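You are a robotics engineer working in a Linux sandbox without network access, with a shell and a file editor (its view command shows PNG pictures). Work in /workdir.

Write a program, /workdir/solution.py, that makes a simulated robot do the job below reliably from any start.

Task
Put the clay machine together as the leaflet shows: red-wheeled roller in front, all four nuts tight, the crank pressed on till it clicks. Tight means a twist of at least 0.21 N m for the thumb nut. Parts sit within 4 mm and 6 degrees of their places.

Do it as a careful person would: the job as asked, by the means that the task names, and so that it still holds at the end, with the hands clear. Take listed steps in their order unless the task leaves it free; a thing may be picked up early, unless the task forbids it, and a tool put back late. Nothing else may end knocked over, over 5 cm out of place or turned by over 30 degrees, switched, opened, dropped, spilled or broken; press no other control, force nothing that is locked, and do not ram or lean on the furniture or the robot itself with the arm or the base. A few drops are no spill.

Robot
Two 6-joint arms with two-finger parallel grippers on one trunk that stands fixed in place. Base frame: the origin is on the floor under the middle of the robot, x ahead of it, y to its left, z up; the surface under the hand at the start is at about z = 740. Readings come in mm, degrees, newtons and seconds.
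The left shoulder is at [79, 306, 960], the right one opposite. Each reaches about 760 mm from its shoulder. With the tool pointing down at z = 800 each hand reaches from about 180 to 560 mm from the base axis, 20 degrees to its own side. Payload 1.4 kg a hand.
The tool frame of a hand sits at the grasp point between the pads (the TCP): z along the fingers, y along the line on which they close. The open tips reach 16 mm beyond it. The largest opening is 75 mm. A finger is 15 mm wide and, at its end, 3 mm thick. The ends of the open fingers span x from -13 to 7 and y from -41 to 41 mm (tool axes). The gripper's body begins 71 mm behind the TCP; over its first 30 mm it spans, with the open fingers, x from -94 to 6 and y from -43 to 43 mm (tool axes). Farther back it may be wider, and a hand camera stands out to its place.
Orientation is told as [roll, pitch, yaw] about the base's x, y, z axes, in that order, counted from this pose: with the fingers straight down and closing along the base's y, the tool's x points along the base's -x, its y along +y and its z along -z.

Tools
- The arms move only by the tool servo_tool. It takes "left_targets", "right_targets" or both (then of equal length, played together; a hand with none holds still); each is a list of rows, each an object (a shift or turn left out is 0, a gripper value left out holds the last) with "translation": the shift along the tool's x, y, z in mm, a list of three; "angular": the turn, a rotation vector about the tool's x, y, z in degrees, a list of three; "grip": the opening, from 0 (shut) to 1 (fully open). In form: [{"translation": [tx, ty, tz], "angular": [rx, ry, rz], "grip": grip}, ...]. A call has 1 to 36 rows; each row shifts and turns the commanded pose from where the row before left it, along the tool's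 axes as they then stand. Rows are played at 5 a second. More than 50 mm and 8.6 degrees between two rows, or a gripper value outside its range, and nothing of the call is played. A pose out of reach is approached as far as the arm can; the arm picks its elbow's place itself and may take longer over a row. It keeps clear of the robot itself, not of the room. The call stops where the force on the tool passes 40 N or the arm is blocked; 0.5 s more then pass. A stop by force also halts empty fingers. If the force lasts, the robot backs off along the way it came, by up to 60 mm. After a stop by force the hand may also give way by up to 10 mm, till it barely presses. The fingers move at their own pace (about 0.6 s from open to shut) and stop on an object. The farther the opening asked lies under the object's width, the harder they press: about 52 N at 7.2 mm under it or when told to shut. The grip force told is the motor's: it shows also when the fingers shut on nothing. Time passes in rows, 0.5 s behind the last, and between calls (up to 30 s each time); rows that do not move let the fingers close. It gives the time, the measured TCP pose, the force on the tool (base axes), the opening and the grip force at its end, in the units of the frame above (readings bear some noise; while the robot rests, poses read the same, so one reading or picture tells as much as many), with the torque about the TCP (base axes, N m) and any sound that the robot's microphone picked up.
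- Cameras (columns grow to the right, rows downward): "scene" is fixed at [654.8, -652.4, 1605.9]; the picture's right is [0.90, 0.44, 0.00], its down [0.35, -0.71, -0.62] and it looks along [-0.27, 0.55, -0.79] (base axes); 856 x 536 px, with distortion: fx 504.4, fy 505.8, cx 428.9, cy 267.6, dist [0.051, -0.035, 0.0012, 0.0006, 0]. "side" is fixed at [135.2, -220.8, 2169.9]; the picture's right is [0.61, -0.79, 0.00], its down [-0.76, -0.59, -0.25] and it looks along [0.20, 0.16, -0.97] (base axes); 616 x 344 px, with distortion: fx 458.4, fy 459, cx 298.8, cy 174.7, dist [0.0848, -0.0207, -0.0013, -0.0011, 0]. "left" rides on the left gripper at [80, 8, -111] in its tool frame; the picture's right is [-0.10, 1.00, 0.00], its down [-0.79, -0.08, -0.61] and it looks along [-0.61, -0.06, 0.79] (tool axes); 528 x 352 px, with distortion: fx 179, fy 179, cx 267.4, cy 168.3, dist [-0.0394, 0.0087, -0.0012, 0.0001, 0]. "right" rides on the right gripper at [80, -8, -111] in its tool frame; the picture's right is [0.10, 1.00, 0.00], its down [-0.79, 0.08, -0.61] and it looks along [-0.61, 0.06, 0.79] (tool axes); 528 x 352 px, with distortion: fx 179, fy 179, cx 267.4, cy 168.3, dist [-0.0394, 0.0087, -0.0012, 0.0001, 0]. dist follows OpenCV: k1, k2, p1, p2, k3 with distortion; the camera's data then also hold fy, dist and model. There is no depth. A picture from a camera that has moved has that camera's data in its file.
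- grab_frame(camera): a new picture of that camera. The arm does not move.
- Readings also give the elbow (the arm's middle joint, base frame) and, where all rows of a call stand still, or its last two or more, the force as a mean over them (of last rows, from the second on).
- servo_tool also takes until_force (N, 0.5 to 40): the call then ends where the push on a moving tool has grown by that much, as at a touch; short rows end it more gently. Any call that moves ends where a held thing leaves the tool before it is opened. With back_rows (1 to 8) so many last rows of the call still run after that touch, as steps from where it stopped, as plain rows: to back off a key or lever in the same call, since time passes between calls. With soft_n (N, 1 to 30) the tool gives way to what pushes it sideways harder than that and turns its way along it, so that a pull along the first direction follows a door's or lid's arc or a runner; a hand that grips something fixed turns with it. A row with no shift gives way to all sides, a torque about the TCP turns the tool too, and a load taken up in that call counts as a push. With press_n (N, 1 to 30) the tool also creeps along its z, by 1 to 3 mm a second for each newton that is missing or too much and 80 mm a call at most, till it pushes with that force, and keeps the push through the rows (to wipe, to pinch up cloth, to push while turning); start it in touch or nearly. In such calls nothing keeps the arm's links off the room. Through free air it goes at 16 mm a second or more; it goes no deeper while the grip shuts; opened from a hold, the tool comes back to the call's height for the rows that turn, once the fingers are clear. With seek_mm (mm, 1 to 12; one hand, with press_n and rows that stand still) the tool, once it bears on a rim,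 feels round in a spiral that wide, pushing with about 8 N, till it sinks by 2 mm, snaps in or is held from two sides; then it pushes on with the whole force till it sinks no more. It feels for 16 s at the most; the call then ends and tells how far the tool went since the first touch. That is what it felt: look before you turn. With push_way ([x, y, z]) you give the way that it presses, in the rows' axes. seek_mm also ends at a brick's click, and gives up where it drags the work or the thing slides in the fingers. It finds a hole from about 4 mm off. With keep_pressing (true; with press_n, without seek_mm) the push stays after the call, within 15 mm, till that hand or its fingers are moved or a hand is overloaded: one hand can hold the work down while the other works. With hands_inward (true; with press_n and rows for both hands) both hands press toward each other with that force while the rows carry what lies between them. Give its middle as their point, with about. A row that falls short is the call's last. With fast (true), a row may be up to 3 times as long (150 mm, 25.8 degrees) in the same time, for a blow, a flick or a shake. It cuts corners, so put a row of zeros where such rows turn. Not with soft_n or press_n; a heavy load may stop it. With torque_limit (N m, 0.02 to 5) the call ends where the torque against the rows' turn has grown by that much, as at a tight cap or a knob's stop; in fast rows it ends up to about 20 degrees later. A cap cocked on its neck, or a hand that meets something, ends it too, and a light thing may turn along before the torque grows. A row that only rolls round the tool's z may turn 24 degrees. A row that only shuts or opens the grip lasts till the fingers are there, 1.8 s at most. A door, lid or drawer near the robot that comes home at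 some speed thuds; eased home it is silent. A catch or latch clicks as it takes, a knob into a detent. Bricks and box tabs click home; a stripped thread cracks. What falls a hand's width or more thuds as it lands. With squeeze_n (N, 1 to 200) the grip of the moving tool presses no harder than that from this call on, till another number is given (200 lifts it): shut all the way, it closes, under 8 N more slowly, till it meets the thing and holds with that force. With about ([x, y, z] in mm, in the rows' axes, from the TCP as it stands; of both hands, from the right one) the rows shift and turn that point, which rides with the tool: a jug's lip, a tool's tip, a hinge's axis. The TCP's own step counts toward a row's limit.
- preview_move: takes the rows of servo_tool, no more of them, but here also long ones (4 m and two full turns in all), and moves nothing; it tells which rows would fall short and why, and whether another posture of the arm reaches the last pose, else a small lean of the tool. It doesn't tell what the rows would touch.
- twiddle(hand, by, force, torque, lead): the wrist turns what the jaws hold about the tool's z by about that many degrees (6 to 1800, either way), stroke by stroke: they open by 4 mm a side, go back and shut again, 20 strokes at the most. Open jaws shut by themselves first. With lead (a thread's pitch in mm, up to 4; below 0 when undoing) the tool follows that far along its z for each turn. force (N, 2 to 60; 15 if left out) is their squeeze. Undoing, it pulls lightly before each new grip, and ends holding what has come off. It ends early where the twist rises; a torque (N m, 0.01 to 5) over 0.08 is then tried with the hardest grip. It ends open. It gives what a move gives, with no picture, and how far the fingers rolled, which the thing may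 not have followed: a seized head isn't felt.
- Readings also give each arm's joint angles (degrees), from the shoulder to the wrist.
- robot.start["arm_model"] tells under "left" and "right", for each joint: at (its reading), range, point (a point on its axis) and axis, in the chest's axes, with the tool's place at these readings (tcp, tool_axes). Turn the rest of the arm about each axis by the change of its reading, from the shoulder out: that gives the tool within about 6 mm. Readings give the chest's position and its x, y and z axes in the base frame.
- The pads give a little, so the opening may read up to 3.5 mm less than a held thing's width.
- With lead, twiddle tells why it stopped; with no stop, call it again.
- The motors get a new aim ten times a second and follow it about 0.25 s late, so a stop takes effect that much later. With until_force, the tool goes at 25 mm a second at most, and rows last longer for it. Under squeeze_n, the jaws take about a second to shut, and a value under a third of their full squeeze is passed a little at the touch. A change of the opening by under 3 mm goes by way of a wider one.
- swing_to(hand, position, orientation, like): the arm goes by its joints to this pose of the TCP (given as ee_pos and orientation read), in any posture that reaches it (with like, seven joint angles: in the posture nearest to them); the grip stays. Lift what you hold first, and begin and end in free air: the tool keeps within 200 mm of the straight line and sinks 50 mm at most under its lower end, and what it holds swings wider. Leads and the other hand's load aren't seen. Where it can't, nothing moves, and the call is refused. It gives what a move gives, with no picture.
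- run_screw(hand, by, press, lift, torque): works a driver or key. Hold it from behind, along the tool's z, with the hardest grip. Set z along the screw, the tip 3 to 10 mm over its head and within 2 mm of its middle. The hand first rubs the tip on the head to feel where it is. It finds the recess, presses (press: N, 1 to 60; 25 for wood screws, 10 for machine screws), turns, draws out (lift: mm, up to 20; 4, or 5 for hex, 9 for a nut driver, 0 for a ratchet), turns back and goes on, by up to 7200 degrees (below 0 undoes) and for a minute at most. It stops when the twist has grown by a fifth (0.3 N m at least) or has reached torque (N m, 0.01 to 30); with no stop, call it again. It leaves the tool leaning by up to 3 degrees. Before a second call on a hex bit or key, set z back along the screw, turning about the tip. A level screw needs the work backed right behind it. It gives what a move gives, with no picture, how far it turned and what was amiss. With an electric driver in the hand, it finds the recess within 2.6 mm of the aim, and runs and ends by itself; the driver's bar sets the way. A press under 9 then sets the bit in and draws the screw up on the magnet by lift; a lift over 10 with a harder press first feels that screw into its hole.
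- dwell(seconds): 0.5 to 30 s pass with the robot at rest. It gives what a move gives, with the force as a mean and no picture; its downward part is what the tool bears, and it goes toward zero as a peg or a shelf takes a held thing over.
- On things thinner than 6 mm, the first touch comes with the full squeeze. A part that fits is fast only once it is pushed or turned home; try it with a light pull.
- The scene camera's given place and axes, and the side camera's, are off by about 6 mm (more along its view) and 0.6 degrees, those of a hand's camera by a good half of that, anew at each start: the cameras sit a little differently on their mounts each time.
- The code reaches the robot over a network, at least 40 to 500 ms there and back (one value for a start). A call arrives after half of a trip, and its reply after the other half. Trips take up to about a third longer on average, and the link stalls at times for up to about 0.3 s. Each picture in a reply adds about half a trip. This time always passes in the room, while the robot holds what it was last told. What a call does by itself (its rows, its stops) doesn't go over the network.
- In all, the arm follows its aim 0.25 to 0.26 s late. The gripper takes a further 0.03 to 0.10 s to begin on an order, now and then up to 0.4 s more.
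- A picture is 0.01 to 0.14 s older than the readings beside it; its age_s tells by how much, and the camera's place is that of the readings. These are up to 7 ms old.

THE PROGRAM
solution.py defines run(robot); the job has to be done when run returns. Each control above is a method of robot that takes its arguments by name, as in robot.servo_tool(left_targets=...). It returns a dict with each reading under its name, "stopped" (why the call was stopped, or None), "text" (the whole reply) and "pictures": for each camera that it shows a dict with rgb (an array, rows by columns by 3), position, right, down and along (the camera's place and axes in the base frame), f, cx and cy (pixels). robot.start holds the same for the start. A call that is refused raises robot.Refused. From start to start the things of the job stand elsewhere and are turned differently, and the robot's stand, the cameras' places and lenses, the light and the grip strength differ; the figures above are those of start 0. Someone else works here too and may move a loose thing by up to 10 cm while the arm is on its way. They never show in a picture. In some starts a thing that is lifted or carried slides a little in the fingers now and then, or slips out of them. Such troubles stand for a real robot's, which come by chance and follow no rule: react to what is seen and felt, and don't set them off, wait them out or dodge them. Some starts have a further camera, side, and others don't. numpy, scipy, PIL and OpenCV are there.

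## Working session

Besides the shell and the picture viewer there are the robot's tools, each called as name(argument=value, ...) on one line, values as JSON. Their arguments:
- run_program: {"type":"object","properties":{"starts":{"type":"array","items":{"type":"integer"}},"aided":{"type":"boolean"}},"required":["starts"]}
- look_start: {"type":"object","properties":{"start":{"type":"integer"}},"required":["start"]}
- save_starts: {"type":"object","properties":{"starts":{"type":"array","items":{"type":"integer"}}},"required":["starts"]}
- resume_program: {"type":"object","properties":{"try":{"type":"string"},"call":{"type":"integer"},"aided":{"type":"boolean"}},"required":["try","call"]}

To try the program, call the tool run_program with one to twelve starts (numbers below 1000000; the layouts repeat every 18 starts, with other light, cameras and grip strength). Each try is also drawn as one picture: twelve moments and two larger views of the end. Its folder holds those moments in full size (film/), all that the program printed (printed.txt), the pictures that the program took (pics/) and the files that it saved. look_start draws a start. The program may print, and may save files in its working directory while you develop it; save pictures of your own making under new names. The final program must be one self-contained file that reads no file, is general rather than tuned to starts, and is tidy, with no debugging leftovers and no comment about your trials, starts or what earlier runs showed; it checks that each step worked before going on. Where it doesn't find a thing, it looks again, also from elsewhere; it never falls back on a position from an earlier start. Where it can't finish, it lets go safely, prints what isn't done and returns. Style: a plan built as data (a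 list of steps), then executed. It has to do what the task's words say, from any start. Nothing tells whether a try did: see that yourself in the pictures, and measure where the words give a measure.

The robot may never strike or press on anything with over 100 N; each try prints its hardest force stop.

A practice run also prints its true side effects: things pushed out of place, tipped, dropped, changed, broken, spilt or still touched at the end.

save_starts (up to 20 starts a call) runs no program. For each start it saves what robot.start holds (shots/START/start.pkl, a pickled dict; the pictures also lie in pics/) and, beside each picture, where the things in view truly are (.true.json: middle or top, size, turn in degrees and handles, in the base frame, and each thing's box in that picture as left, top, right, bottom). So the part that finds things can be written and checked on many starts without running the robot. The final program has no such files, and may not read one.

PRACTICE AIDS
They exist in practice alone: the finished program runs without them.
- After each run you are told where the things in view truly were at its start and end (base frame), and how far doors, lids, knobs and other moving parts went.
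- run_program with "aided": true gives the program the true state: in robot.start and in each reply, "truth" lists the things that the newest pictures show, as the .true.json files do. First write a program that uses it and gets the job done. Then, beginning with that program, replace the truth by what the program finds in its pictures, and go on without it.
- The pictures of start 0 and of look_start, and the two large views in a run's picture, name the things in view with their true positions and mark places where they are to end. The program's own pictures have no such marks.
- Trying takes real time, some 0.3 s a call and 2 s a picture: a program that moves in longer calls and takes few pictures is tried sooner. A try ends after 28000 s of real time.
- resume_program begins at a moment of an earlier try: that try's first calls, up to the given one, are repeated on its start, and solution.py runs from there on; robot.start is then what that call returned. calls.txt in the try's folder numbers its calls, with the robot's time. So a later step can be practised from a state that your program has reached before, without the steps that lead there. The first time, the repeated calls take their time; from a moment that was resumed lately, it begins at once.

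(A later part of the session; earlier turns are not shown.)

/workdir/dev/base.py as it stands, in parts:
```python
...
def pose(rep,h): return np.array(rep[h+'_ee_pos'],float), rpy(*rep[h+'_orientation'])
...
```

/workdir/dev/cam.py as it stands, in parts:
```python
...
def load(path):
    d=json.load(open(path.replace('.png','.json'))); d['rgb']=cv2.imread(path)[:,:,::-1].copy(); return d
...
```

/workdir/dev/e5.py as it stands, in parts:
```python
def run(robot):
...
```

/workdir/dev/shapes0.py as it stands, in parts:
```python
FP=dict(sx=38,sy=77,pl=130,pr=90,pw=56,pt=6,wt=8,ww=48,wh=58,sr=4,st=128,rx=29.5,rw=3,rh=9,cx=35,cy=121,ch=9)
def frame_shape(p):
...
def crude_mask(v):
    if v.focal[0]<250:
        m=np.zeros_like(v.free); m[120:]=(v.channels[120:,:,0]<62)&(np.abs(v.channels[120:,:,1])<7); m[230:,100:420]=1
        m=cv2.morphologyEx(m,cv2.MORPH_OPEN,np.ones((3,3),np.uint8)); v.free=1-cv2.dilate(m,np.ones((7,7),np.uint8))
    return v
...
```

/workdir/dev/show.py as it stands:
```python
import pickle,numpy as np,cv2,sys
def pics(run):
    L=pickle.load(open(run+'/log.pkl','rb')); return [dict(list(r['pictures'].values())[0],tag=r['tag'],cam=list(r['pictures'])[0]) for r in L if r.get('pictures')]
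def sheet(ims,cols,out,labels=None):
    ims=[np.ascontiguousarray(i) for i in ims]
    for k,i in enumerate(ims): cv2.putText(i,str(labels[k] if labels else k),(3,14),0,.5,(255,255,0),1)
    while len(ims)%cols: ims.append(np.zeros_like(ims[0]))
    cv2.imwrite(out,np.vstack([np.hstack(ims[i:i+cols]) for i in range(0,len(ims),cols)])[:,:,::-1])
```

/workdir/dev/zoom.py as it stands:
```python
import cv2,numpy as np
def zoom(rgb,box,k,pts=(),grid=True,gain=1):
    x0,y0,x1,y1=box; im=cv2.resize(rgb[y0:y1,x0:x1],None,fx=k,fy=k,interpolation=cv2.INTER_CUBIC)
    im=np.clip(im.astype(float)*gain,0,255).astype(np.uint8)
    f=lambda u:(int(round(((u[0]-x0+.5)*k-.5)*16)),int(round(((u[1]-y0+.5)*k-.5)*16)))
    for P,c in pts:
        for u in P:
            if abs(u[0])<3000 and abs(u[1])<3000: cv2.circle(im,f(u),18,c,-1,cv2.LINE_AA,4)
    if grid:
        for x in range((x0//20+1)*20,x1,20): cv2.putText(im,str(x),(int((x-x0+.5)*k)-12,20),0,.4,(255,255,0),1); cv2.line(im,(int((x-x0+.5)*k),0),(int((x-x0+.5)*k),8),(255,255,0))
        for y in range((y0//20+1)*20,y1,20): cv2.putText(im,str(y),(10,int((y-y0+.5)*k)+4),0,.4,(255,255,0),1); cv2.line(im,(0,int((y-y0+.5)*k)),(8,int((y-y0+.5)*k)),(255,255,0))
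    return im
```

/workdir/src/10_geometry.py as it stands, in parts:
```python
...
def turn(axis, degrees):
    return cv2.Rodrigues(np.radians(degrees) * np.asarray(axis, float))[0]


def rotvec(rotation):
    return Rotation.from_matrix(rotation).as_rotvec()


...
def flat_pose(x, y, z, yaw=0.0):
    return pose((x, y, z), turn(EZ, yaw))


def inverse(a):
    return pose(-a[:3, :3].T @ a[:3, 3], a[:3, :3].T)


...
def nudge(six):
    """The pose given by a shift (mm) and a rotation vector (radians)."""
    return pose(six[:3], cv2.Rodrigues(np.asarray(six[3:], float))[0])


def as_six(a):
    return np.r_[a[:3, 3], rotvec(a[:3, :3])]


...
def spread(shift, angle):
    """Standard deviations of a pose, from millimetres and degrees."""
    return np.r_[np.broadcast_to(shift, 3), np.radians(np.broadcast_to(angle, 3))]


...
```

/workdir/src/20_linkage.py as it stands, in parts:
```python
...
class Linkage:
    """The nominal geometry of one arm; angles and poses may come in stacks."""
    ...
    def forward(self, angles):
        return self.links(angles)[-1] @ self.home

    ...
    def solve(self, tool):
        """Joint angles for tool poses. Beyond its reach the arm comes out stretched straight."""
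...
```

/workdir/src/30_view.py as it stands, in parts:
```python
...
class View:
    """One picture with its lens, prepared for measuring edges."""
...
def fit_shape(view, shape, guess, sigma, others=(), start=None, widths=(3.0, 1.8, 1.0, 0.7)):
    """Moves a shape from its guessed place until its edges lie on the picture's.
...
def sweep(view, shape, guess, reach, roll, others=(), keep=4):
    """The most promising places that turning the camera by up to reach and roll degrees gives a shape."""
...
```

```bash
cd /workdir && cat > dev/t.py <<'E'
exec(open('/workdir/dev/env.py').read())
import base
from scipy.optimize import least_squares
st=pickle.load(open('shots/16/start.pkl','rb'))
for h in('left','right'):
    A=Linkage(st,h)
    for run in('007_start16','007_start34'):
        L=pickle.load(open(f'runs/{run}/log.pkl','rb')); Q=[];C=[]
        for r in L:
            if h+'_ee_pos' not in r: continue
            Q.append(A.solve(pose(*base.pose(r,h)))); C.append(pose(*r['cmd'][h]))
        T0=C[0] if h=='left' else A.home
        Q=np.array(Q);C=np.array(C); dq=np.diff(Q,axis=0); S=np.sign(dq)*(abs(dq)>2.5); Q=Q[1:];C=C[1:]
        def res(x,k):
            E=T0@nudge(np.r_[x[:3],np.radians(x[3:6])]*k)@inverse(T0); e=A.solve(E@C)-Q
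            return np.r_[((e-S*x[6:12]-x[12:18])*abs(S)).ravel(),x[:3]/10,x[3:6]/3,x[12:18]/1]
        for k in(0,1):
            s=least_squares(res,np.zeros(18),args=(k,),loss='soft_l1',f_scale=.2); r=s.fun[:-12].reshape(-1,6)
            print(h,run[-2:],'E',s.x[:6],'band',s.x[6:12],'bias',s.x[12:],'rms',np.sqrt((r**2).sum(0)/abs(S).sum(0)))
E
python dev/t.py
```

```text
left 16 E [0. 0. 0. 0. 0. 0.] band [0.17 1.43 1.07 1.12 0.87 0.94] bias [ 0.07 -0.18  0.01 -0.25 -0.13 -0.  ] rms [0.15 0.36 0.34 0.33 0.19 0.13]
left 16 E [ 0.79 -0.27  0.95 -0.16  0.14 -0.2 ] band [0.16 1.42 1.05 1.09 0.87 0.93] bias [ 0.03 -0.01  0.23 -0.47 -0.03  0.14] rms [0.16 0.3  0.28 0.3  0.18 0.13]
left 34 E [0. 0. 0. 0. 0. 0.] band [0.21 1.49 0.99 1.19 0.85 0.98] bias [ 0.03 -0.21 -0.15 -0.07 -0.09 -0.09] rms [0.23 0.4  0.71 0.33 0.19 0.18]
left 34 E [ 0.8   0.23 -0.55 -0.27  0.19 -0.08] band [0.21 1.48 0.95 1.15 0.85 0.97] bias [ 0.03 -0.12  0.01 -0.08  0.07 -0.04] rms [0.23 0.35 0.75 0.32 0.18 0.18]
right 16 E [0. 0. 0. 0. 0. 0.] band [0.34 1.3  0.83 0.78 1.07 0.93] bias [ 0.04 -0.32  0.17 -0.15 -0.07 -0.03] rms [0.15 0.29 0.77 0.84 0.28 0.16]
right 16 E [-0.82  0.71 -0.32  0.18  0.15  0.21] band [0.32 1.4  0.93 0.82 1.06 0.92] bias [ 0.01  0.11 -0.39  0.2   0.06  0.1 ] rms [0.14 0.21 0.43 1.03 0.26 0.13]
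right 34 E [0. 0. 0. 0. 0. 0.] band [0.37 1.36 0.98 0.98 1.04 1.08] bias [ 0.02 -0.29  0.15 -0.1  -0.01 -0.17] rms [0.19 0.24 0.47 0.8  0.25 0.16]
right 34 E [ 0.33  0.78  0.36 -0.02  0.27  0.26] band [0.35 1.44 1.03 0.95 1.03 1.08] bias [-0.01 -0.06  0.01  0.02 -0.06  0.1 ] rms [0.18 0.24 0.38 0.86 0.23 0.16]
```

```bash
cd /workdir && cat > src/22_drive.py <<'E'
# ---------------------------------------------------------------- moving the joints

def read_pose(reply, side):
    rotation = Rotation.from_euler("xyz", reply[side + "_orientation"], degrees=True).as_matrix()
    return pose(reply[side + "_ee_pos"], rotation * [-1, 1, -1])


class Drive:
    """Moves one arm through joint angles, leading each joint by the lag that its friction causes."""

    def __init__(self, robot, side):
        self.robot, self.side = robot, side
        self.linkage = Linkage(robot.start, side)
        self.lag = np.tile([0.3, 1.35, 1.05, 1.05, 0.9, 0.95], (2, 1))
        self.read(robot.start)
        self.aim = self.angles

    def read(self, reply):
        self.reply = reply
        self.angles = self.linkage.solve(read_pose(reply, self.side))
        self.width = reply[self.side + "_width"]
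        self.force = np.array(reply[self.side + "_contact_force"])
        self.torque = np.array(reply[self.side + "_ft_torque"])

    def rows_to(self, aim):
        """The rows that lead from the present aim to the next."""
        count = 1
        while True:
            poses = self.linkage.forward(np.linspace(self.aim, aim, count + 1))
            steps = np.array([as_six(inverse(a) @ b) for a, b in zip(poses, poses[1:])])
            shifts, turns = steps[:, :3], np.degrees(steps[:, 3:])
            if np.linalg.norm(shifts, axis=1).max() < 49 and np.linalg.norm(turns, axis=1).max() < 8.5:
                self.aim = aim
                return [{"translation": s.tolist(), "angular": t.tolist()} for s, t in zip(shifts, turns)]
            count += 1

    def send(self, aims, grip=None, **options):
        rows = [row for aim in aims for row in self.rows_to(aim)]
        if grip is not None:
            rows[0]["grip"] = float(np.clip(grip / 75, 0, 1))
        for first in range(0, len(rows), 36):
            self.read(self.robot.servo_tool(**{self.side + "_targets": rows[first:first + 36]}, **options))

    def leads(self, ways):
        return np.where(ways > 0, self.lag[1], self.lag[0]) * ways

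    def follow(self, path, grip=None, **options):
        steps = np.diff(np.vstack([self.angles, path]), axis=0)
        ways = np.sign(steps) * (abs(steps) > 0.015)
        aims = path + self.leads(ways)
        before = self.angles
        self.send([*aims, aims[-1], aims[-1], path[-1]], grip, **options)
        return aims[-1], ways[-1], before
E
cat > dev/harness.py <<'E'

# ---- dev harness
import pickle, time, traceback
class Recorder:
    def __init__(s, robot):
        s.robot, s.start, s.Refused, s.log, s.tag = robot, robot.start, robot.Refused, [], ''
    def __getattr__(s, name):
        def call(**kw):
            rep = getattr(s.robot, name)(**kw)
            s.log.append(dict(rep, call=name, args=kw, tag=s.tag))
            return rep
        return call
    def note(s, **kw): s.log[-1].update(kw)
    def save(s): pickle.dump((s.start, s.log), open('log.pkl', 'wb'))
np.set_printoptions(precision=2, suppress=True, linewidth=200)
_run = run
def run(robot):
    rec = Recorder(robot)
    try: _run(rec)
    finally: rec.save()
E
cat > dev/e6.py <<'E'
def tool_pose(p,yaw=0,pitch=0,roll=0): return pose(p,turn(EZ,yaw)@turn(EY,-pitch)@turn(EX,roll)*[-1,1,-1])
def ease(q0,q1,speed=5):
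    n=int(np.ceil(np.abs(q1-q0).max()/speed*1.5))+2; s=np.linspace(0,1,n+1)[1:,None]; return q0+(q1-q0)*(s*s*(3-2*s))
def run(robot):
    rng=np.random.default_rng(0)
    for side,P in(('right',(470,-60,930)),('left',(500,60,930))):
        d=Drive(robot,side); A=d.linkage; T=tool_pose(P,0,20); q0=d.angles
        def go(q,n,tag):
            robot.tag=tag
            aim,way,before=d.follow(np.linspace(d.angles,q,n+1)[1:] if n else ease(d.angles,q)); robot.note(side=side,goal=q,aim=aim,way=way,before=before,angles=d.angles)
        go(A.solve(T),0,'big')
        for size in(.5,1,3,10,30)*3:
            q=A.solve(T@nudge(rng.normal(size=6)*spread(size/1.7,size/10)))
            go(q,0 if size>2 else 1,'s%g'%size); go(q,1,'fix')
        def snap(tag):
            robot.tag=tag; robot.grab_frame(camera=side); robot.note(side=side,angles=d.angles,aim=d.aim)
        q=A.solve(T); go(q-2,0,'pre'); go(q,0,'pre'); snap('up')
        d.send([d.angles+.8*d.lag[0]]*3); snap('load+'); d.send([d.angles-.8*d.lag[0]]*3); snap('load-'); d.send([d.angles]*3); snap('relaxed')
        for k in range(1,6): go(q-.15*k,1,'step'); snap('down')
        go(q-2,0,'pre'); snap('down')
        for k in range(1,6): go(q-2+.15*k,1,'step'); snap('up')
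        go(q0,0,'big')
E
cat > dev/mk.sh <<'E'
#!/bin/bash
# mk.sh [extra files]: dev build
cd /workdir; (for f in src/*.py; do cat $f; echo; echo; done; cat "$@" dev/harness.py) > solution.py; python -c "import ast;ast.parse(open('solution.py').read())"
E
chmod +x dev/mk.sh; dev/mk.sh dev/e6.py
```

```text
(no output)
```

run_program(starts=[16])

```text
start 16: the program ran to its end; ended at 164 s after 126 calls; force stops 0; side effects: none; picture: runs/008_start16/film.png
truly, at the start (base frame, mm): crumb pan middle [295.0, -232.0, 750.0], turned -85.0 degrees; bearing block middle [508.0, 368.0, 754.0], turned 144.0 degrees; roller keeper middle [622.0, 191.0, 752.0], turned -20.0 degrees; tie bar middle [412.0, -242.0, 746.0], turned 106.0 degrees; bearing block middle [421.0, 257.0, 754.0], turned -111.0 degrees; roller keeper middle [688.0, 333.0, 752.0], turned -1.0 degrees; tie bar middle [500.0, -272.0, 746.0], turned 81.0 degrees; drive roller middle [296.0, -41.0, 760.0], turned -13.0 degrees; idle roller middle [357.0, -44.0, 760.0], turned -13.0 degrees; drive cover middle [393.0, 382.0, 791.0], turned 53.0 degrees; crank middle [578.0, -194.0, 750.0], turned -8.0 degrees; thumb nut middle [387.0, 187.0, 748.0], turned -62.0 degrees; thumb nut middle [357.0, 115.0, 748.0], turned 4.0 degrees; thumb nut middle [504.0, 228.0, 748.0], turned 23.0 degrees; thumb nut middle [559.0, 152.0, 748.0], turned -59.0 degrees; roller rest middle [327.0, -44.0, 747.0], turned -103.0 degrees
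truly, at the end (base frame, mm): crumb pan middle [295.0, -232.0, 750.0], turned -85.0 degrees; bearing block middle [508.0, 368.0, 754.0], turned 144.0 degrees; roller keeper middle [622.0, 191.0, 752.0], turned -20.0 degrees; tie bar middle [412.0, -242.0, 746.0], turned 106.0 degrees; bearing block middle [421.0, 257.0, 754.0], turned -111.0 degrees; roller keeper middle [688.0, 333.0, 752.0], turned -1.0 degrees; tie bar middle [500.0, -272.0, 746.0], turned 81.0 degrees; drive roller middle [296.0, -41.0, 760.0], turned -13.0 degrees; idle roller middle [357.0, -44.0, 760.0], turned -13.0 degrees; drive cover middle [393.0, 382.0, 791.0], turned 53.0 degrees; crank middle [578.0, -194.0, 750.0], turned -8.0 degrees; thumb nut middle [387.0, 187.0, 748.0], turned -62.0 degrees; thumb nut middle [357.0, 115.0, 748.0], turned 4.0 degrees; thumb nut middle [504.0, 228.0, 748.0], turned 23.0 degrees; thumb nut middle [559.0, 152.0, 748.0], turned -59.0 degrees; roller rest middle [327.0, -44.0, 747.0], turned -103.0 degrees
```

```bash
cd /workdir && cat > dev/t.py <<'E'
exec(open('/workdir/dev/env.py').read()); exec(open('dev/shapes0.py').read())
st,L=pickle.load(open('runs/008_start16/log.pkl','rb'))
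FP.update(pr=91,pt=8,wt=8.7,ww=48.5,wh=60,st=129,rx=28.5,rw=4,rh=11,cx=34.5,cy=122,ch=12); S=frame_shape(FP)
ref={}
for r in L:
    if 'goal' in r and r['side']=='right':
        A=Linkage(st,r['side']); e=(A.forward(r['angles'])-A.forward(r['goal']))[:3,3]
        print('%-5s'%r['tag'],'want',r['goal']-r['before'],'lag',r['aim']-r['angles'],'miss',r['angles']-r['goal'],e.round(1))
    if r['call']=='grab_frame':
        h=r['side']; v=crude_mask(View(r['pictures'][h]))
        if h not in ref:
            g=inverse(v.camera)@flat_pose(511,-16,740); f=max((fit_shape(v,S,g,spread(25,6),start=s) for s in sweep(v,S,g,12,9)),key=lambda f:f.score); ref[h]=(v.camera@f.place,r['angles'])
        f=fit_shape(v,S,inverse(v.camera)@ref[h][0],spread(25,6)); W=v.camera@f.place
        print(h,'%-7s'%r['tag'],round(f.score,2),'dq',r['angles']-ref[h][1],'frame',(W-ref[h][0])[:3,3],np.degrees(rotvec(W[:3,:3]@ref[h][0][:3,:3].T)))
E
python dev/t.py
```

```text
big   want [  8.36  36.81 -32.32 -21.74  11.09   7.3 ] lag [ 0.54  1.25 -0.91 -1.08  1.13  0.7 ] miss [-0.24  0.1  -0.14  0.03 -0.23  0.25] [ 1.  -0.7 -0.1]
s0.5  want [ 0.23 -0.12  0.24 -0.11  0.25 -0.23] lag [ 0.53 -1.47  0.65 -0.66  1.14 -1.11] miss [-0.23  0.12  0.4  -0.39 -0.24  0.16] [ 0.6 -1.  -2.7]
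fix   want [ 0.23 -0.12 -0.4   0.39  0.24 -0.16] lag [ 0.52 -1.5  -0.9   0.58  0.95 -1.  ] miss [-0.22  0.15 -0.15  0.47 -0.05  0.05] [-0.4 -2.2 -0.7]
s1    want [ 0.31 -0.38  0.48 -0.65 -0.02  0.01] lag [ 0.54 -1.75  1.08 -1.06 -0.82 -0.03] miss [-0.24  0.4  -0.03  0.01 -0.08  0.03] [ 0.8 -1.6 -3. ]
fix   want [ 0.24 -0.4   0.03 -0.01  0.08 -0.03] lag [ 0.54 -1.72  0.66  0.05  0.82 -1.03] miss [-0.24  0.37  0.39 -0.05  0.08  0.08] [-0.2 -2.7 -4.8]
s3    want [-0.12  0.34 -2.3   1.07 -0.22 -0.55] lag [-0.29  0.88 -0.    0.06 -1.08 -1.2 ] miss [-0.01  0.47 -1.05  0.99  0.18  0.25] [ 0.1 -0.4  0.9]
fix   want [ 0.01 -0.47  1.05 -0.99 -0.18 -0.25] lag [-0.01 -1.72  0.93 -0.84 -1.04 -0.91] miss [ 0.01  0.37  0.12 -0.21  0.14 -0.04] [ 0.4 -0.2 -3.4]
s10   want [ 1.59 -0.27  0.52  0.16  1.96  2.11] lag [ 0.49 -1.72 -0.03  0.77  1.11  1.06] miss [-0.19  0.37  1.08  0.28 -0.21 -0.11] [-4.5 -4.  -8.5]
fix   want [ 0.19 -0.37 -1.08 -0.28  0.21  0.11] lag [ 0.47 -1.72 -0.96 -0.7   0.96  0.82] miss [-0.17  0.37 -0.09 -0.35 -0.06  0.13] [ 2.  -0.1 -2.3]
s30   want [-0.32 -8.07 11.32 -6.04 -3.28 -0.78] lag [-0.44 -1.97  0.84 -0.83 -1.03 -1.06] miss [ 0.14  0.62  0.21 -0.22  0.13  0.11] [-0.6  0.5 -5.7]
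fix   want [-0.14 -0.62 -0.21  0.22 -0.13 -0.11] lag [-0.41 -2.03 -0.92  0.76 -0.81 -0.9 ] miss [ 0.11  0.68 -0.13  0.29 -0.09 -0.05] [-1.4  0.4 -4.8]
s0.5  want [ -0.96   6.57 -10.42   5.51   1.54  -0.97] lag [-0.47  1.54 -1.68  1.32  1.19 -0.84] miss [ 0.17 -0.19  0.63 -0.27 -0.29 -0.11] [-2.3  1.2 -1.5]
fix   want [-0.17  0.19 -0.63  0.27  0.29  0.11] lag [-0.41  1.47 -1.36  1.07  1.18  1.02] miss [ 0.11 -0.12  0.31 -0.02 -0.28 -0.07] [-1.9  0.9 -0.6]
s1    want [-0.08  0.09 -0.16 -0.17  0.46  0.23] lag [-0.48  1.14 -0.65 -1.13  0.74  0.76] miss [ 0.18  0.21 -0.4   0.08  0.16  0.19] [0.5 1.7 0.3]
fix   want [-0.18 -0.21  0.4  -0.08 -0.16 -0.19] lag [-0.46 -1.42  0.65 -0.69 -0.81 -0.88] miss [ 0.16  0.07  0.4  -0.36 -0.09 -0.07] [-0.9  1.3 -2.3]
s3    want [-0.06 -0.1  -0.2   0.58 -0.38  0.67] lag [-0.34 -1.46 -1.2   1.08 -0.78  1.18] miss [ 0.04  0.11  0.15 -0.03 -0.12 -0.23] [-0.8  0.1 -1.6]
fix   want [-0.04 -0.11 -0.15  0.03  0.12  0.23] lag [-0.44 -1.5  -1.03  0.77  0.93  0.96] miss [ 0.14  0.15 -0.02  0.28 -0.03 -0.01] [-1.6  0.4 -1.2]
s10   want [ 0.75 -2.    4.18 -3.4  -0.44  0.77] lag [ 0.6  -2.09  0.81 -0.78 -0.72  0.91] miss [-0.3   0.74  0.24 -0.27 -0.18  0.04] [ 0.6 -1.8 -6.9]
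fix   want [ 0.3  -0.74 -0.24  0.27  0.18 -0.04] lag [ 0.56 -1.98 -1.16  0.95  1.06 -0.95] miss [-0.26  0.63  0.11  0.1  -0.16  0.  ] [-0.3 -2.1 -5.6]
s30   want [ -0.1    6.24 -12.66   4.01   4.65  -3.34] lag [ 0.03  1.29 -0.87  0.71  0.92 -0.99] miss [-0.03  0.06 -0.18  0.34 -0.02  0.04] [-0.6 -0.6  0.2]
fix   want [ 0.03 -0.06  0.18 -0.34  0.02 -0.04] lag [ 0.36 -1.48  0.66 -0.93  1.   -0.82] miss [-0.06  0.13  0.39 -0.12 -0.1  -0.13] [-0.8 -0.9 -3. ]
s0.5  want [-0.65 -5.15  7.88 -1.11 -3.69  1.87] lag [-0.69 -2.03  0.89 -0.9  -1.11  0.82] miss [ 0.39  0.68  0.16 -0.15  0.21  0.13] [-1.7  2.1 -6.1]
fix   want [-0.39 -0.68 -0.16  0.15 -0.21 -0.13] lag [-0.54 -1.88 -0.86  0.72 -0.87 -1.02] miss [ 0.24  0.53 -0.19  0.33 -0.03  0.07] [-1.8  1.3 -3.5]
s1    want [-0.12 -0.76  0.63 -0.63 -0.1   0.11] lag [-0.42 -1.81 -0.01 -0.22 -0.89  0.88] miss [ 0.12  0.46  1.06 -0.83 -0.01  0.07] [-1.6  0.3 -8.4]
fix   want [-0.12 -0.46 -1.06  0.83  0.01 -0.07] lag [-0.47 -1.95 -0.97  0.7  -0.1  -1.01] miss [ 0.17  0.6  -0.08  0.35  0.1   0.06] [-1.9  0.2 -4.5]
s3    want [-0.41 -1.2   1.79 -1.77 -0.22 -0.12] lag [-0.64 -2.19  0.7  -0.77 -1.06 -1.06] miss [ 0.34  0.84  0.35 -0.28  0.16  0.11] [-1.9  1.7 -8.2]
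fix   want [-0.34 -0.84 -0.35  0.28 -0.16 -0.11] lag [-0.6  -2.11 -1.53  0.84 -0.97 -1.1 ] miss [0.3  0.76 0.48 0.21 0.07 0.15] [-4.   0.3 -8.5]
s10   want [ 1.08  1.29 -4.44  1.67  0.23 -0.24] lag [ 0.45  1.25 -0.6   0.43  0.81 -0.91] miss [-0.15  0.1  -0.45  0.62  0.09 -0.04] [ 0.1 -1.8  1.1]
fix   want [ 0.15 -0.1   0.45 -0.62 -0.09  0.04] lag [ 0.42 -1.45 -0.15 -0.4  -0.85  0.99] miss [-0.12  0.1   1.2  -0.65 -0.05 -0.04] [-1.4 -2.  -6.5]
s30   want [ -0.3    7.03 -13.28   6.41   4.77   5.95] lag [-0.37  1.54 -1.    0.75  1.08  0.87] miss [ 0.07 -0.19 -0.05  0.3  -0.18  0.08] [-1.4  0.5  1.6]
fix   want [-0.07  0.19  0.05 -0.3   0.18 -0.08] lag [-0.4   1.46  0.84 -0.89  0.73 -1.04] miss [ 0.1  -0.11  0.21 -0.16  0.17  0.09] [-0.2  0.4  0. ]
pre   want [ -2.87 -10.26  11.62  -7.66  -6.89  -7.96] lag [-0.6  -1.97  0.38 -0.61 -1.05 -1.07] miss [ 0.3   0.62  0.67 -0.44  0.15  0.12] [-1.7  1.6 -8.2]
pre   want [1.7  1.38 1.33 2.44 1.85 1.88] lag [0.43 1.41 0.65 0.56 0.88 0.74] miss [-0.13 -0.06  0.4   0.49  0.02  0.21] [-2.6 -2.7 -1.8]
right up      0.61 dq [0. 0. 0. 0. 0. 0.] frame [-0.21 -0.26  0.26] [-0.21  0.11 -0.11]
right load+   0.62 dq [0.04 0.21 0.04 0.24 0.04 0.02] frame [-0.61 -0.05 -0.62] [-0.24  0.2  -0.14]
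right load-   0.62 dq [-0.22 -0.02  0.05  0.21  0.01 -0.17] frame [ 1.24 -1.55  1.33] [-0.15  0.   -0.2 ]
right relaxed 0.62 dq [-0.23 -0.04  0.21 -0.05  0.   -0.1 ] frame [ 0.94 -1.64  0.67] [-0.17  0.09 -0.25]
step  want [ 0.2  -0.05 -0.76 -0.59 -0.17 -0.27] lag [ 0.39 -1.55 -1.16 -0.97 -0.88 -0.93] miss [-0.09  0.2   0.11 -0.08 -0.02 -0.02] [ 0.2 -0.8 -2.1]
right down    0.6 dq [-0.12  0.11 -0.44 -0.72 -0.19 -0.39] frame [-0.18  0.12  0.95] [-0.04  0.13 -0.11]
step  want [-0.06 -0.35 -0.26 -0.07 -0.13 -0.13] lag [-0.24 -1.46 -1.44 -0.58 -0.7  -0.95] miss [-0.06  0.11  0.39 -0.47 -0.2  -0.  ] [ 0.2  0.3 -2.6]
right down    0.61 dq [-0.23 -0.13 -0.31 -1.26 -0.52 -0.52] frame [ 0.06 -0.5   0.93] [-0.04  0.24 -0.27]
step  want [-0.09 -0.26 -0.54  0.32  0.05 -0.15] lag [-0.34 -1.68 -1.22  0.77  0.83 -1.01] miss [0.04 0.33 0.17 0.28 0.07 0.06] [-1.8 -0.9 -3.7]
right down    0.61 dq [-0.28 -0.05 -0.68 -0.66 -0.4  -0.61] frame [ 0.76 -0.89  0.83] [-0.05  0.17 -0.29]
step  want [-0.19 -0.48 -0.32 -0.43 -0.22 -0.21] lag [-0.44 -1.86 -0.66 -0.89 -0.92 -0.97] miss [ 0.14  0.51 -0.39 -0.16  0.02  0.02] [ 1.2  2.  -2. ]
right down    0.61 dq [-0.34 -0.03 -1.39 -1.25 -0.6  -0.79] frame [ 0.54 -0.09  0.86] [ 0.06  0.23 -0.29]
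step  want [-0.29 -0.66  0.24  0.01 -0.17 -0.17] lag [-0.55 -1.8   0.62  0.27 -1.02 -1.03] miss [ 0.25  0.45  0.43 -0.27  0.12  0.08] [-1.5  1.2 -5.6]
right down    0.6 dq [-0.38 -0.24 -0.72 -1.51 -0.65 -0.89] frame [ 0.65 -0.55  1.37] [ 0.11  0.23 -0.28]
pre   want [-1.5  -1.7  -1.68 -0.98 -1.37 -1.33] lag [-0.45 -1.7  -1.26 -0.43 -0.89 -1.21] miss [ 0.15  0.35  0.21 -0.62 -0.01  0.26] [ 0.9  2.2 -3.3]
right down    0.6 dq [-1.73 -1.59 -2.2  -3.11 -2.03 -1.96] frame [1.02 2.18 1.1 ] [ 0.28  0.47 -0.11]
step  want [ 0.   -0.2  -0.06  0.77  0.16 -0.11] lag [-0.02 -1.68 -0.78  0.91  0.82 -0.85] miss [ 0.02  0.33 -0.27  0.14  0.08 -0.1 ] [ 0.4  0.  -1.4]
right up      0.6 dq [-1.71 -1.46 -2.52 -2.2  -1.79 -2.17] frame [2.01 2.78 1.71] [ 0.29  0.33 -0.08]
step  want [ 0.13 -0.18  0.42  0.01  0.07  0.25] lag [ 0.35 -1.59  0.31 -0.02  0.79  0.88] miss [-0.05  0.24  0.74  0.02  0.11  0.07] [-2.2 -2.  -5.9]
right up      0.61 dq [-1.62 -1.4  -1.36 -2.17 -1.61 -1.85] frame [1.6  2.12 1.27] [ 0.14  0.29 -0.07]
step  want [ 0.2  -0.09 -0.59  0.13  0.04  0.08] lag [ 0.37 -1.34 -1.72  1.26  0.86  0.75] miss [-0.07 -0.01  0.67 -0.21  0.04  0.2 ] [-1.1 -1.3 -3.3]
right up      0.61 dq [-1.49 -1.5  -1.28 -2.25 -1.53 -1.56] frame [1.19 2.65 1.48] [0.17 0.26 0.02]
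step  want [ 0.22  0.16 -0.52  0.36  0.11 -0.05] lag [ 0.41  1.4  -0.99  0.8   0.78 -0.94] miss [-0.11 -0.05 -0.06  0.25  0.12 -0.01] [-0.1 -1.5  0.5]
right up      0.61 dq [-1.38 -1.39 -1.86 -1.64 -1.3  -1.62] frame [0.87 3.94 0.9 ] [0.18 0.28 0.1 ]
step  want [ 0.26  0.2   0.21 -0.1   0.03  0.16] lag [ 0.54  1.52  0.38 -0.46  0.91  0.77] miss [-0.24 -0.17  0.67 -0.59 -0.01  0.18] [ 0.9 -1.7 -1.6]
right up      0.61 dq [-1.36 -1.36 -0.98 -2.33 -1.28 -1.29] frame [0.24 3.6  1.14] [0.12 0.26 0.15]
big   want [ -6.87 -35.39  32.9   23.58  -9.83  -6.23] lag [-0.7  -1.    0.55  0.82 -1.06 -1.15] miss [ 0.4  -0.35  0.5   0.23  0.16  0.2 ] [-3.5  0.  -0.4]
left up      0.6 dq [0. 0. 0. 0. 0. 0.] frame [-0.01  0.    0.02] [-0.  0.  0.]
left load+   0.6 dq [ 0.07  0.11 -0.11  0.46  0.21  0.05] frame [-0.4   0.37 -0.5 ] [ 0.2  -0.01 -0.01]
left load-   0.6 dq [-0.09 -0.02 -0.05  0.34  0.09  0.05] frame [1.17 0.57 0.8 ] [-0.02 -0.08  0.05]
left relaxed 0.6 dq [-0.08 -0.03  0.03  0.32  0.18  0.08] frame [0.88 1.21 0.2 ] [ 0.06 -0.04  0.1 ]
left down    0.59 dq [-0.12  0.08 -0.25 -0.55 -0.27 -0.05] frame [0.34 0.6  0.28] [-0.06  0.02  0.17]
left down    0.6 dq [-0.13  0.01 -0.46 -0.14 -0.68 -0.32] frame [0.81 0.95 0.16] [-0.05  0.    0.19]
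left down    0.59 dq [-0.27  0.   -1.17 -0.54 -0.84 -0.35] frame [-0.05  1.42  0.27] [-0.1   0.11  0.26]
left down    0.59 dq [-0.46 -0.15 -0.17 -1.14 -1.   -0.39] frame [0.04 0.67 0.81] [-0.12  0.09  0.2 ]
left down    0.59 dq [-0.64 -0.35 -1.14 -0.51 -0.98 -0.56] frame [ 0.1   0.45 -0.02] [-0.19  0.12  0.23]
left down    0.62 dq [-1.89 -1.98 -1.36 -2.75 -2.4  -1.97] frame [-1.75 -2.1  -0.33] [-0.46  0.46  0.22]
left up      0.62 dq [-1.78 -1.96 -1.35 -2.63 -2.09 -1.85] frame [-2.23 -2.78 -0.72] [-0.41  0.46  0.14]
left up      0.61 dq [-1.73 -1.69 -1.92 -1.94 -1.95 -1.55] frame [-2.48 -3.12 -0.76] [-0.36  0.44  0.11]
left up      0.61 dq [-1.63 -1.81 -1.44 -1.47 -1.64 -1.32] frame [-2.   -2.52 -0.83] [-0.39  0.37  0.02]
left up      0.61 dq [-1.44 -1.68 -1.65 -1.96 -1.65 -1.34] frame [-2.46 -2.58 -0.74] [-0.37  0.44  0.07]
left up      0.61 dq [-1.43 -1.52 -1.27 -1.33 -1.56 -1.11] frame [-1.85 -2.64 -0.97] [-0.3   0.35  0.03]
```

```bash
cd /workdir && cat > dev/t.py <<'E'
exec(open('/workdir/dev/env.py').read())
st,L=pickle.load(open('runs/008_start16/log.pkl','rb'))
for h in('right','left'):
  A=Linkage(st,h); D=[];E=[]
  for r in L:
    if 'goal' in r and r['side']==h:
        q=np.array(r[h+'_joint angles'])[JOINTS]; D.append(q-r['angles']); a,b=A.forward(q),read_pose(r,h); E.append(np.r_[(a-b)[:3,3],np.degrees(rotvec(a[:3,:3]@b[:3,:3].T))])
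  print(np.mean(D,0),np.std(D,0),np.mean(E,0),np.std(E,0))
print([r['left_joint angles'] for r in L[:40:5]]); print([r['left_ee_pos']+r['left_orientation'] for r in L[:40:5]])
print(L[3]['text'])
h='right'
for r in L[:33]:
    if 'goal' in r and r['side']==h:
        q=np.array(r[h+'_joint angles'])[JOINTS]; print('%-5s'%r['tag'],r['way'].astype(int),'q',q,'lag',r['aim']-q,r['time_s'])
E
python dev/t.py
```

```text
[ 0.02 -0.05  0.08 -0.04  0.01  0.03] [0.03 0.07 0.09 0.07 0.04 0.04] [-0.18  0.05  0.04  0.   -0.01 -0.01] [0.2  0.22 0.29 0.04 0.05 0.05]
[-0.    0.    0.01 -0.   -0.   -0.  ] [0.03 0.07 0.14 0.1  0.04 0.04] [-0.09 -0.01 -0.08  0.01  0.01 -0.01] [0.2  0.26 0.25 0.04 0.05 0.05]Traceback (most recent call last):
  File "/workdir/dev/t.py", line 9, in <module>
    print([r['left_joint angles'] for r in L[:40:5]]); print([r['left_ee_pos']+r['left_orientation'] for r in L[:40:5]])
           ~^^^^^^^^^^^^^^^^^^^^^
KeyError: 'left_joint angles'
```

```bash
cd /workdir && sed -i 's/^print(\[r\[.left_joint.*/print([r["left_ee_pos"]+r["left_orientation"] for r in L[:30:6]])/' dev/t.py && python dev/t.py | tail -60
```

```text
[ 0.02 -0.05  0.08 -0.04  0.01  0.03] [0.03 0.07 0.09 0.07 0.04 0.04] [-0.18  0.05  0.04  0.   -0.01 -0.01] [0.2  0.22 0.29 0.04 0.05 0.05]
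[-0.    0.    0.01 -0.   -0.   -0.  ] [0.03 0.07 0.14 0.1  0.04 0.04] [-0.09 -0.01 -0.08  0.01  0.01 -0.01] [0.2  0.26 0.25 0.04 0.05 0.05]
[[277.5, 440.3, 1010.8, 0.0, 0.4, 0.9], [277.5, 440.3, 1010.7, 0.0, 0.4, 0.9], [277.5, 440.3, 1010.7, 0.0, 0.4, 0.9], [277.5, 440.3, 1010.7, 0.0, 0.4, 0.9], [277.5, 440.3, 1010.7, 0.0, 0.4, 0.8]]
time_s: 8.2
left_ee_pos: [277.5, 440.3, 1010.7]
left_orientation: [0.0, 0.4, 0.9]
left_contact_force: [-0.6, 0.4, 0.1]
left_ft_torque: [-0.01, -0.02, -0.02]
left_width: 74.8
left_grip_force: 0.1
left_joint angles: [-28.2, 6.0, 0.0, 91.3, 83.0, 90.2, -27.4]
left_elbow: [101.5, 323.1, 1224.3]
right_ee_pos: [469.9, -61.0, 927.1]
right_orientation: [0.0, -19.7, -0.2]
right_contact_force: [4.5, 2.6, 1.2]
right_ft_torque: [-0.02, 0.05, -0.03]
right_width: 75.1
right_grip_force: 0.0
right_joint angles: [31.2, 39.5, 0.0, 63.0, 60.5, 100.1, 29.9]
right_elbow: [219.8, -205.3, 1164.0]
right joints allow a turn about the tool's z of: [90.0, -150.0]
chest position: [-0.1, 0.1, 960.0]
chest axes: [[1.0, 0.0, 0.0], [0.0, 1.0, 0.0], [0.0, 0.0, 1.0]]
big   [ 1  1 -1 -1  1  1] q [ 31.1  39.5  62.4  60.8 100.   30. ] lag [ 0.5   1.32 -1.02 -1.02  1.13  0.68] 4.0
s0.5  [ 1 -1  1 -1  1 -1] q [ 31.1  39.5  63.   60.4 100.   29.9] lag [ 0.5  -1.41  0.57 -0.71  1.15 -1.11] 5.5
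fix   [ 1 -1 -1  1  1 -1] q [ 31.1  39.5  62.5  61.1 100.2  29.9] lag [ 0.5  -1.41 -1.03  0.69  0.95 -1.11] 6.8
s1    [ 1 -1  1 -1 -1  0] q [ 31.2  39.5  63.   60.5 100.1  29.9] lag [ 0.49 -1.65  0.91 -0.99 -0.82 -0.1 ] 8.2
fix   [ 1 -1  1  0  1 -1] q [ 31.2  39.5  63.3  60.5 100.3  29.9] lag [ 0.49 -1.65  0.61  0.06  0.78 -1.05] 9.6
s3    [-1  1 -1  1 -1 -1] q [ 31.   40.3  60.   62.5 100.2  29.6] lag [-0.27  0.96 -0.11  0.13 -1.06 -1.22] 11.4
fix   [ 0 -1  1 -1 -1 -1] q [ 31.   40.3  61.1  61.4 100.2  29.3] lag [ 0.03 -1.74  0.89 -0.87 -1.06 -0.92] 12.8
s10   [ 1 -1  1  1  1  1] q [ 32.5  40.3  62.7  61.8 102.   31.3] lag [ 0.43 -1.65 -0.07  0.77  1.03  1.05] 14.5
fix   [ 1 -1 -1 -1  1  1] q [ 32.5  40.4  61.5  61.2 102.1  31.6] lag [ 0.43 -1.75 -0.97 -0.73  0.93  0.75] 15.9
s30   [-1 -1  1 -1 -1 -1] q [32.3 32.9 73.  54.9 98.9 30.9] lag [-0.47 -1.95  0.86 -0.82 -1.   -1.09] 18.3
fix   [-1 -1 -1  1 -1 -1] q [32.3 32.9 72.7 55.4 98.7 30.7] lag [-0.47 -1.95 -0.94  0.78 -0.8  -0.89] 19.7
s0.5  [-1  1 -1  1  1 -1] q [ 31.5  39.3  62.9  60.7 100.   29.7] lag [-0.52  1.6  -1.69  1.29  1.14 -0.92] 21.1
fix   [-1  1 -1  1  1  1] q [ 31.4  39.4  62.7  60.8 100.   29.7] lag [-0.42  1.5  -1.49  1.19  1.14  0.98] 22.5
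s1    [-1  1 -1 -1  1  1] q [ 31.5  39.6  62.2  60.7 100.6  30.1] lag [-0.49  1.27 -0.83 -1.    0.73  0.74] 23.8
fix   [-1 -1  1 -1 -1 -1] q [ 31.5  39.6  62.8  60.4 100.4  29.9] lag [-0.49 -1.43  0.67 -0.7  -0.87 -0.96] 25.2
s3    [-1 -1 -1  1 -1  1] q [31.5 39.6 62.8 60.9 99.9 30.3] lag [-0.38 -1.46 -1.23  1.12 -0.84  1.14] 27.0
fix   [-1 -1 -1  1  1  1] q [31.6 39.6 62.7 61.2 99.9 30.5] lag [-0.48 -1.46 -1.13  0.82  0.96  0.94] 28.4
s10   [ 1 -1  1 -1 -1  1] q [32.  38.2 67.3 57.4 99.3 31.3] lag [ 0.6  -1.91  0.53 -0.6  -0.71  0.9 ] 30.3
fix   [ 1 -1 -1  1  1 -1] q [32.1 38.2 66.9 58.  99.4 31.3] lag [ 0.5  -1.91 -1.17  0.9   0.99 -1.  ] 31.7
s30   [ 0  1 -1  1  1 -1] q [ 31.9  44.6  54.   62.3 103.9  27.9] lag [ 0.04  1.26 -0.82  0.72  0.97 -0.93] 34.1
fix   [ 1 -1  1 -1  1 -1] q [ 31.9  44.6  54.8  61.8 103.9  27.8] lag [ 0.34 -1.44  0.48 -0.88  0.97 -0.83] 35.5
s0.5  [-1 -1  1 -1 -1  1] q [ 31.6  40.1  62.7  60.6 100.4  29.8] lag [-0.67 -1.97  0.85 -0.92 -1.12  0.8 ] 36.8
fix   [-1 -1 -1  1 -1 -1] q [ 31.5  40.   62.4  61.  100.1  29.7] lag [-0.57 -1.87 -0.95  0.78 -0.82 -1.  ] 38.2
s1    [-1 -1  1 -1 -1  1] q [ 31.5  39.8  63.9  59.7 100.1  30. ] lag [-0.45 -1.89  0.09 -0.32 -0.95  0.78] 39.6
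fix   [-1 -1 -1  1  0 -1] q [ 31.6  39.8  63.   60.7 100.2  30. ] lag [-0.55 -1.89 -1.11  0.78 -0.15 -1.12] 41.0
s3    [-1 -1  1 -1 -1 -1] q [ 31.4  39.5  65.1  58.7 100.   29.9] lag [-0.59 -2.19  0.6  -0.74 -0.97 -1.09] 42.8
fix   [-1 -1 -1  1 -1 -1] q [ 31.4  39.4  65.2  59.2 100.   30. ] lag [-0.59 -2.09 -1.6   0.86 -0.97 -1.19] 44.2
s10   [ 1  1 -1  1  1 -1] q [ 32.4  40.7  60.4  61.4 100.4  29.7] lag [ 0.39  1.36 -0.77  0.54  0.72 -0.97] 46.1
fix   [ 1 -1  1 -1 -1  1] q [ 32.4  40.7  62.   60.2 100.2  29.7] lag [ 0.39 -1.34 -0.27 -0.36 -0.88  0.93] 47.5
s30   [-1  1 -1  1  1  1] q [ 32.1  47.6  48.6  66.9 104.8  35.7] lag [-0.33  1.59 -1.05  0.8   1.05  0.85] 49.9
fix   [-1  1  1 -1  1 -1] q [ 32.2  47.7  48.9  66.4 105.1  35.7] lag [-0.43  1.49  0.75 -0.8   0.75 -1.05] 51.5
pre   [-1 -1  1 -1 -1 -1] q [29.6 38.1 61.1 58.4 98.4 27.9] lag [-0.6  -1.98  0.38 -0.62 -1.07 -1.12] 53.8
pre   [1 1 1 1 1 1] q [ 31.2  39.4  62.9  61.3 100.2  29.9] lag [0.4  1.42 0.58 0.58 0.93 0.78] 55.6
```

```bash
cd /workdir && cat > dev/e7.py <<'E'
def tool_pose(p,yaw=0,pitch=0,roll=0): return pose(p,turn(EZ,yaw)@turn(EY,-pitch)@turn(EX,roll)*[-1,1,-1])
def ease(q0,q1,speed=5):
    n=int(np.ceil(np.abs(q1-q0).max()/speed*1.5))+2; s=np.linspace(0,1,n+1)[1:,None]; return q0+(q1-q0)*(s*s*(3-2*s))
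def run(robot):
    side='right'; d=Drive(robot,side); A=d.linkage; q=A.solve(tool_pose((470,-60,930),0,20)); d.follow(ease(d.angles,q))
    def snd(aims,tag):
        robot.tag=tag; d.send(aims); robot.note(aim=d.aim-q,angles=d.angles-q)
    u=np.array([.5,1,1,1,1,1])
    for s in np.r_[np.arange(0,3,.15),np.arange(3,-3,-.15),np.arange(-3,3,.15)]: snd([q+s*u],'ramp')
    for j in(1,2,3):
      e=np.eye(6)[j]; snd([q],'zero')
      for n in(1,4):
        for s in(2,0,-2,0,2.5,0,-2.5,0): snd([*np.linspace(d.aim,q+s*e,n+1)[1:]],'j%d n%d'%(j,n)); snd([d.aim]*3,'wait')
E
dev/mk.sh dev/e7.py
```

```text
(no output)
```

run_program(starts=[16])

```text
start 16: the program ran to its end; ended at 194 s after 200 calls; force stops 0; side effects: none; picture: runs/009_start16/film.png
truly, at the start (base frame, mm): crumb pan middle [295.0, -232.0, 750.0], turned -85.0 degrees; bearing block middle [508.0, 368.0, 754.0], turned 144.0 degrees; roller keeper middle [622.0, 191.0, 752.0], turned -20.0 degrees; tie bar middle [412.0, -242.0, 746.0], turned 106.0 degrees; bearing block middle [421.0, 257.0, 754.0], turned -111.0 degrees; roller keeper middle [688.0, 333.0, 752.0], turned -1.0 degrees; tie bar middle [500.0, -272.0, 746.0], turned 81.0 degrees; drive roller middle [296.0, -41.0, 760.0], turned -13.0 degrees; idle roller middle [357.0, -44.0, 760.0], turned -13.0 degrees; drive cover middle [393.0, 382.0, 791.0], turned 53.0 degrees; crank middle [578.0, -194.0, 750.0], turned -8.0 degrees; thumb nut middle [387.0, 187.0, 748.0], turned -62.0 degrees; thumb nut middle [357.0, 115.0, 748.0], turned 4.0 degrees; thumb nut middle [504.0, 228.0, 748.0], turned 23.0 degrees; thumb nut middle [559.0, 152.0, 748.0], turned -59.0 degrees; roller rest middle [327.0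, -44.0, 747.0], turned -103.0 degrees
truly, at the end (base frame, mm): crumb pan middle [295.0, -232.0, 750.0], turned -85.0 degrees; bearing block middle [508.0, 368.0, 754.0], turned 144.0 degrees; roller keeper middle [622.0, 191.0, 752.0], turned -20.0 degrees; tie bar middle [412.0, -242.0, 746.0], turned 106.0 degrees; bearing block middle [421.0, 257.0, 754.0], turned -111.0 degrees; roller keeper middle [688.0, 333.0, 752.0], turned -1.0 degrees; tie bar middle [500.0, -272.0, 746.0], turned 81.0 degrees; drive roller middle [296.0, -41.0, 760.0], turned -13.0 degrees; idle roller middle [357.0, -44.0, 760.0], turned -13.0 degrees; drive cover middle [393.0, 382.0, 791.0], turned 53.0 degrees; crank middle [578.0, -194.0, 750.0], turned -8.0 degrees; thumb nut middle [387.0, 187.0, 748.0], turned -62.0 degrees; thumb nut middle [357.0, 115.0, 748.0], turned 4.0 degrees; thumb nut middle [504.0, 228.0, 748.0], turned 23.0 degrees; thumb nut middle [559.0, 152.0, 748.0], turned -59.0 degrees; roller rest middle [327.0, -44.0, 747.0], turned -103.0 degrees
```

```bash
cd /workdir && python -c "import matplotlib; print(matplotlib.__version__)"; cat > dev/t.py <<'E'
exec(open('/workdir/dev/env.py').read())
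st,L=pickle.load(open('runs/009_start16/log.pkl','rb'))
R=[r for r in L if r['tag']=='ramp']; a=np.array([r['aim'] for r in R]); q=np.array([r['right_joint angles'] for r in R])[:,JOINTS]; q=q-q[0]+R[0]['angles']; q2=np.array([r['angles'] for r in R])
im=np.full((800,1200,3),255,np.uint8)
for j in range(6):
    o=np.array([200+400*(j%3),200+400*(j//3)]); k=120 if j==0 else 60
    for t in range(-3,4): cv2.line(im,(o[0]+60*t,o[1]-190),(o[0]+60*t,o[1]+190),(220,220,220)); cv2.line(im,(o[0]-190,o[1]+60*t),(o[0]+190,o[1]+60*t),(220,220,220))
    for Q,c in((q,(0,0,255)),(q2,(255,0,0))): cv2.polylines(im,[np.int32(o+k*np.c_[a[:,j],-Q[:,j]])],False,c,1,cv2.LINE_AA)
cv2.imwrite('v/a.png',im)
for r,w in zip(L,L[1:]):
    if r['tag'][:1]=='j': j=int(r['tag'][1]); print(r['tag'],'%5.1f'%r['aim'][j],r['angles'],'lag %.2f'%(r['aim'][j]-r['angles'][j]),'then %.2f'%(w['angles']-r['angles'])[j])
E
python dev/t.py
```

```text
j1 n1   2.0 [0.66 1.36 1.38 0.05 0.7  1.01] lag 0.64 then 0.01
j1 n1   0.0 [0.63 1.31 1.09 0.22 0.63 0.86] lag -1.31 then 0.03
j1 n1  -2.0 [0.59 0.21 0.98 0.36 0.62 0.83] lag -2.21 then -0.18
j1 n1   0.0 [0.57 0.13 0.77 0.31 0.45 0.75] lag -0.13 then -0.02
j1 n1   2.5 [0.54 0.75 0.88 0.   0.39 0.7 ] lag 1.75 then 0.43
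j1 n1   0.0 [0.52 1.03 0.63 0.17 0.5  0.71] lag -1.03 then 0.01
j1 n1  -2.5 [ 0.5  -0.34  0.25  0.4   0.52  0.62] lag -2.16 then -0.55
j1 n1   0.0 [ 0.5  -0.82  0.65  0.13  0.53  0.66] lag 0.82 then 0.04
j1 n4   2.0 [ 0.44  0.82  0.67 -0.07  0.4   0.67] lag 1.18 then 0.21
j1 n4   0.0 [ 0.45  1.04 -0.03  0.32  0.46  0.66] lag -1.04 then 0.02
j1 n4  -2.0 [ 0.42  0.52 -0.12  0.48  0.48  0.55] lag -2.52 then -0.05
j1 n4   0.0 [0.4  0.5  0.07 0.26 0.41 0.62] lag -0.50 then 0.00
j1 n4   2.5 [0.36 1.12 0.34 0.04 0.33 0.6 ] lag 1.38 then -0.00
j1 n4   0.0 [ 0.4   1.12 -0.06  0.26  0.44  0.61] lag -1.12 then -0.01
j1 n4  -2.5 [ 0.38 -0.67 -0.2   0.41  0.42  0.56] lag -1.83 then 0.00
j1 n4   0.0 [ 0.34 -0.55 -0.06  0.24  0.36  0.53] lag 0.55 then -0.02
j2 n1   2.0 [ 0.34 -0.48  1.59  0.29  0.38  0.57] lag 0.41 then -0.01
j2 n1   0.0 [ 0.31 -0.46  1.26  0.33  0.32  0.58] lag -1.26 then 0.00
j2 n1  -2.0 [ 0.27 -0.62 -1.9   0.16  0.4   0.55] lag -0.10 then 0.11
j2 n1   0.0 [ 0.28 -0.49 -1.18  0.24  0.37  0.56] lag 1.18 then 0.12
j2 n1   2.5 [ 0.31 -0.41  2.08  0.29  0.35  0.54] lag 0.42 then 0.06
j2 n1   0.0 [ 0.31 -0.52  1.09  0.25  0.39  0.53] lag -1.09 then -0.01
j2 n1  -2.5 [ 0.32 -0.66 -1.69  0.12  0.42  0.52] lag -0.81 then -0.10
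j2 n1   0.0 [ 0.27 -0.52 -1.43  0.15  0.34  0.47] lag 1.43 then 0.06
j2 n4   2.0 [ 0.27 -0.35  1.26  0.31  0.26  0.56] lag 0.74 then 0.09
j2 n4   0.0 [ 0.28 -0.48 -0.09  0.18  0.34  0.47] lag 0.09 then 0.00
j2 n4  -2.0 [ 0.35 -0.62 -2.19  0.27  0.49  0.49] lag 0.19 then 0.08
j2 n4   0.0 [ 0.32 -0.42 -1.51  0.42  0.43  0.58] lag 1.51 then 0.70
j2 n4   2.5 [ 0.32 -0.24  1.83  0.46  0.3   0.56] lag 0.67 then -0.02
j2 n4   0.0 [ 0.2  -0.5   0.21  0.2   0.25  0.45] lag -0.21 then 0.08
j2 n4  -2.5 [ 0.25 -0.61 -2.16  0.19  0.41  0.48] lag -0.34 then 0.00
j2 n4   0.0 [ 0.24 -0.44 -0.74  0.3   0.3   0.43] lag 0.74 then 0.05
j3 n1   2.0 [ 0.25 -0.37 -0.78  1.2   0.3   0.53] lag 0.80 then 0.31
j3 n1   0.0 [ 0.25 -0.51 -0.43  1.38  0.35  0.41] lag -1.38 then 0.01
j3 n1  -2.0 [ 0.32 -0.36 -0.71 -0.55  0.45  0.46] lag -1.45 then -0.17
j3 n1   0.0 [ 0.31 -0.39 -0.29 -0.48  0.42  0.55] lag 0.48 then 0.65
j3 n1   2.5 [ 0.32 -0.31 -0.45  1.81  0.38  0.58] lag 0.69 then 0.42
j3 n1   0.0 [ 0.31 -0.29 -0.45  1.62  0.31  0.45] lag -1.62 then -0.12
j3 n1  -2.5 [ 0.26 -0.4  -0.24 -0.62  0.45  0.48] lag -1.88 then -0.24
j3 n1   0.0 [ 0.3  -0.27 -0.52 -0.74  0.39  0.46] lag 0.74 then 0.12
j3 n4   2.0 [ 0.29 -0.35 -0.34  1.09  0.27  0.43] lag 0.91 then 0.15
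j3 n4   0.0 [ 0.25 -0.3  -0.37  1.11  0.35  0.4 ] lag -1.11 then 0.02
j3 n4  -2.0 [ 0.27 -0.33 -0.28 -0.58  0.37  0.41] lag -1.42 then -0.01
j3 n4   0.0 [ 0.24 -0.3  -0.4  -0.67  0.27  0.44] lag 0.67 then 0.01
j3 n4   2.5 [ 0.21 -0.2  -0.46  2.2   0.24  0.47] lag 0.30 then 0.23
j3 n4   0.0 [ 0.16 -0.26 -0.36  1.6   0.25  0.42] lag -1.60 then -0.03
j3 n4  -2.5 [ 0.25 -0.38 -0.17 -1.36  0.35  0.34] lag -1.14 then 0.14
j3 n4   0.0 [ 0.3  -0.29 -0.32 -0.35  0.37  0.47] lag 0.35 then 0.67Traceback (most recent call last):
  File "<string>", line 1, in <module>
    import matplotlib; print(matplotlib.__version__)
    ^^^^^^^^^^^^^^^^^
ModuleNotFoundError: No module named 'matplotlib'
```

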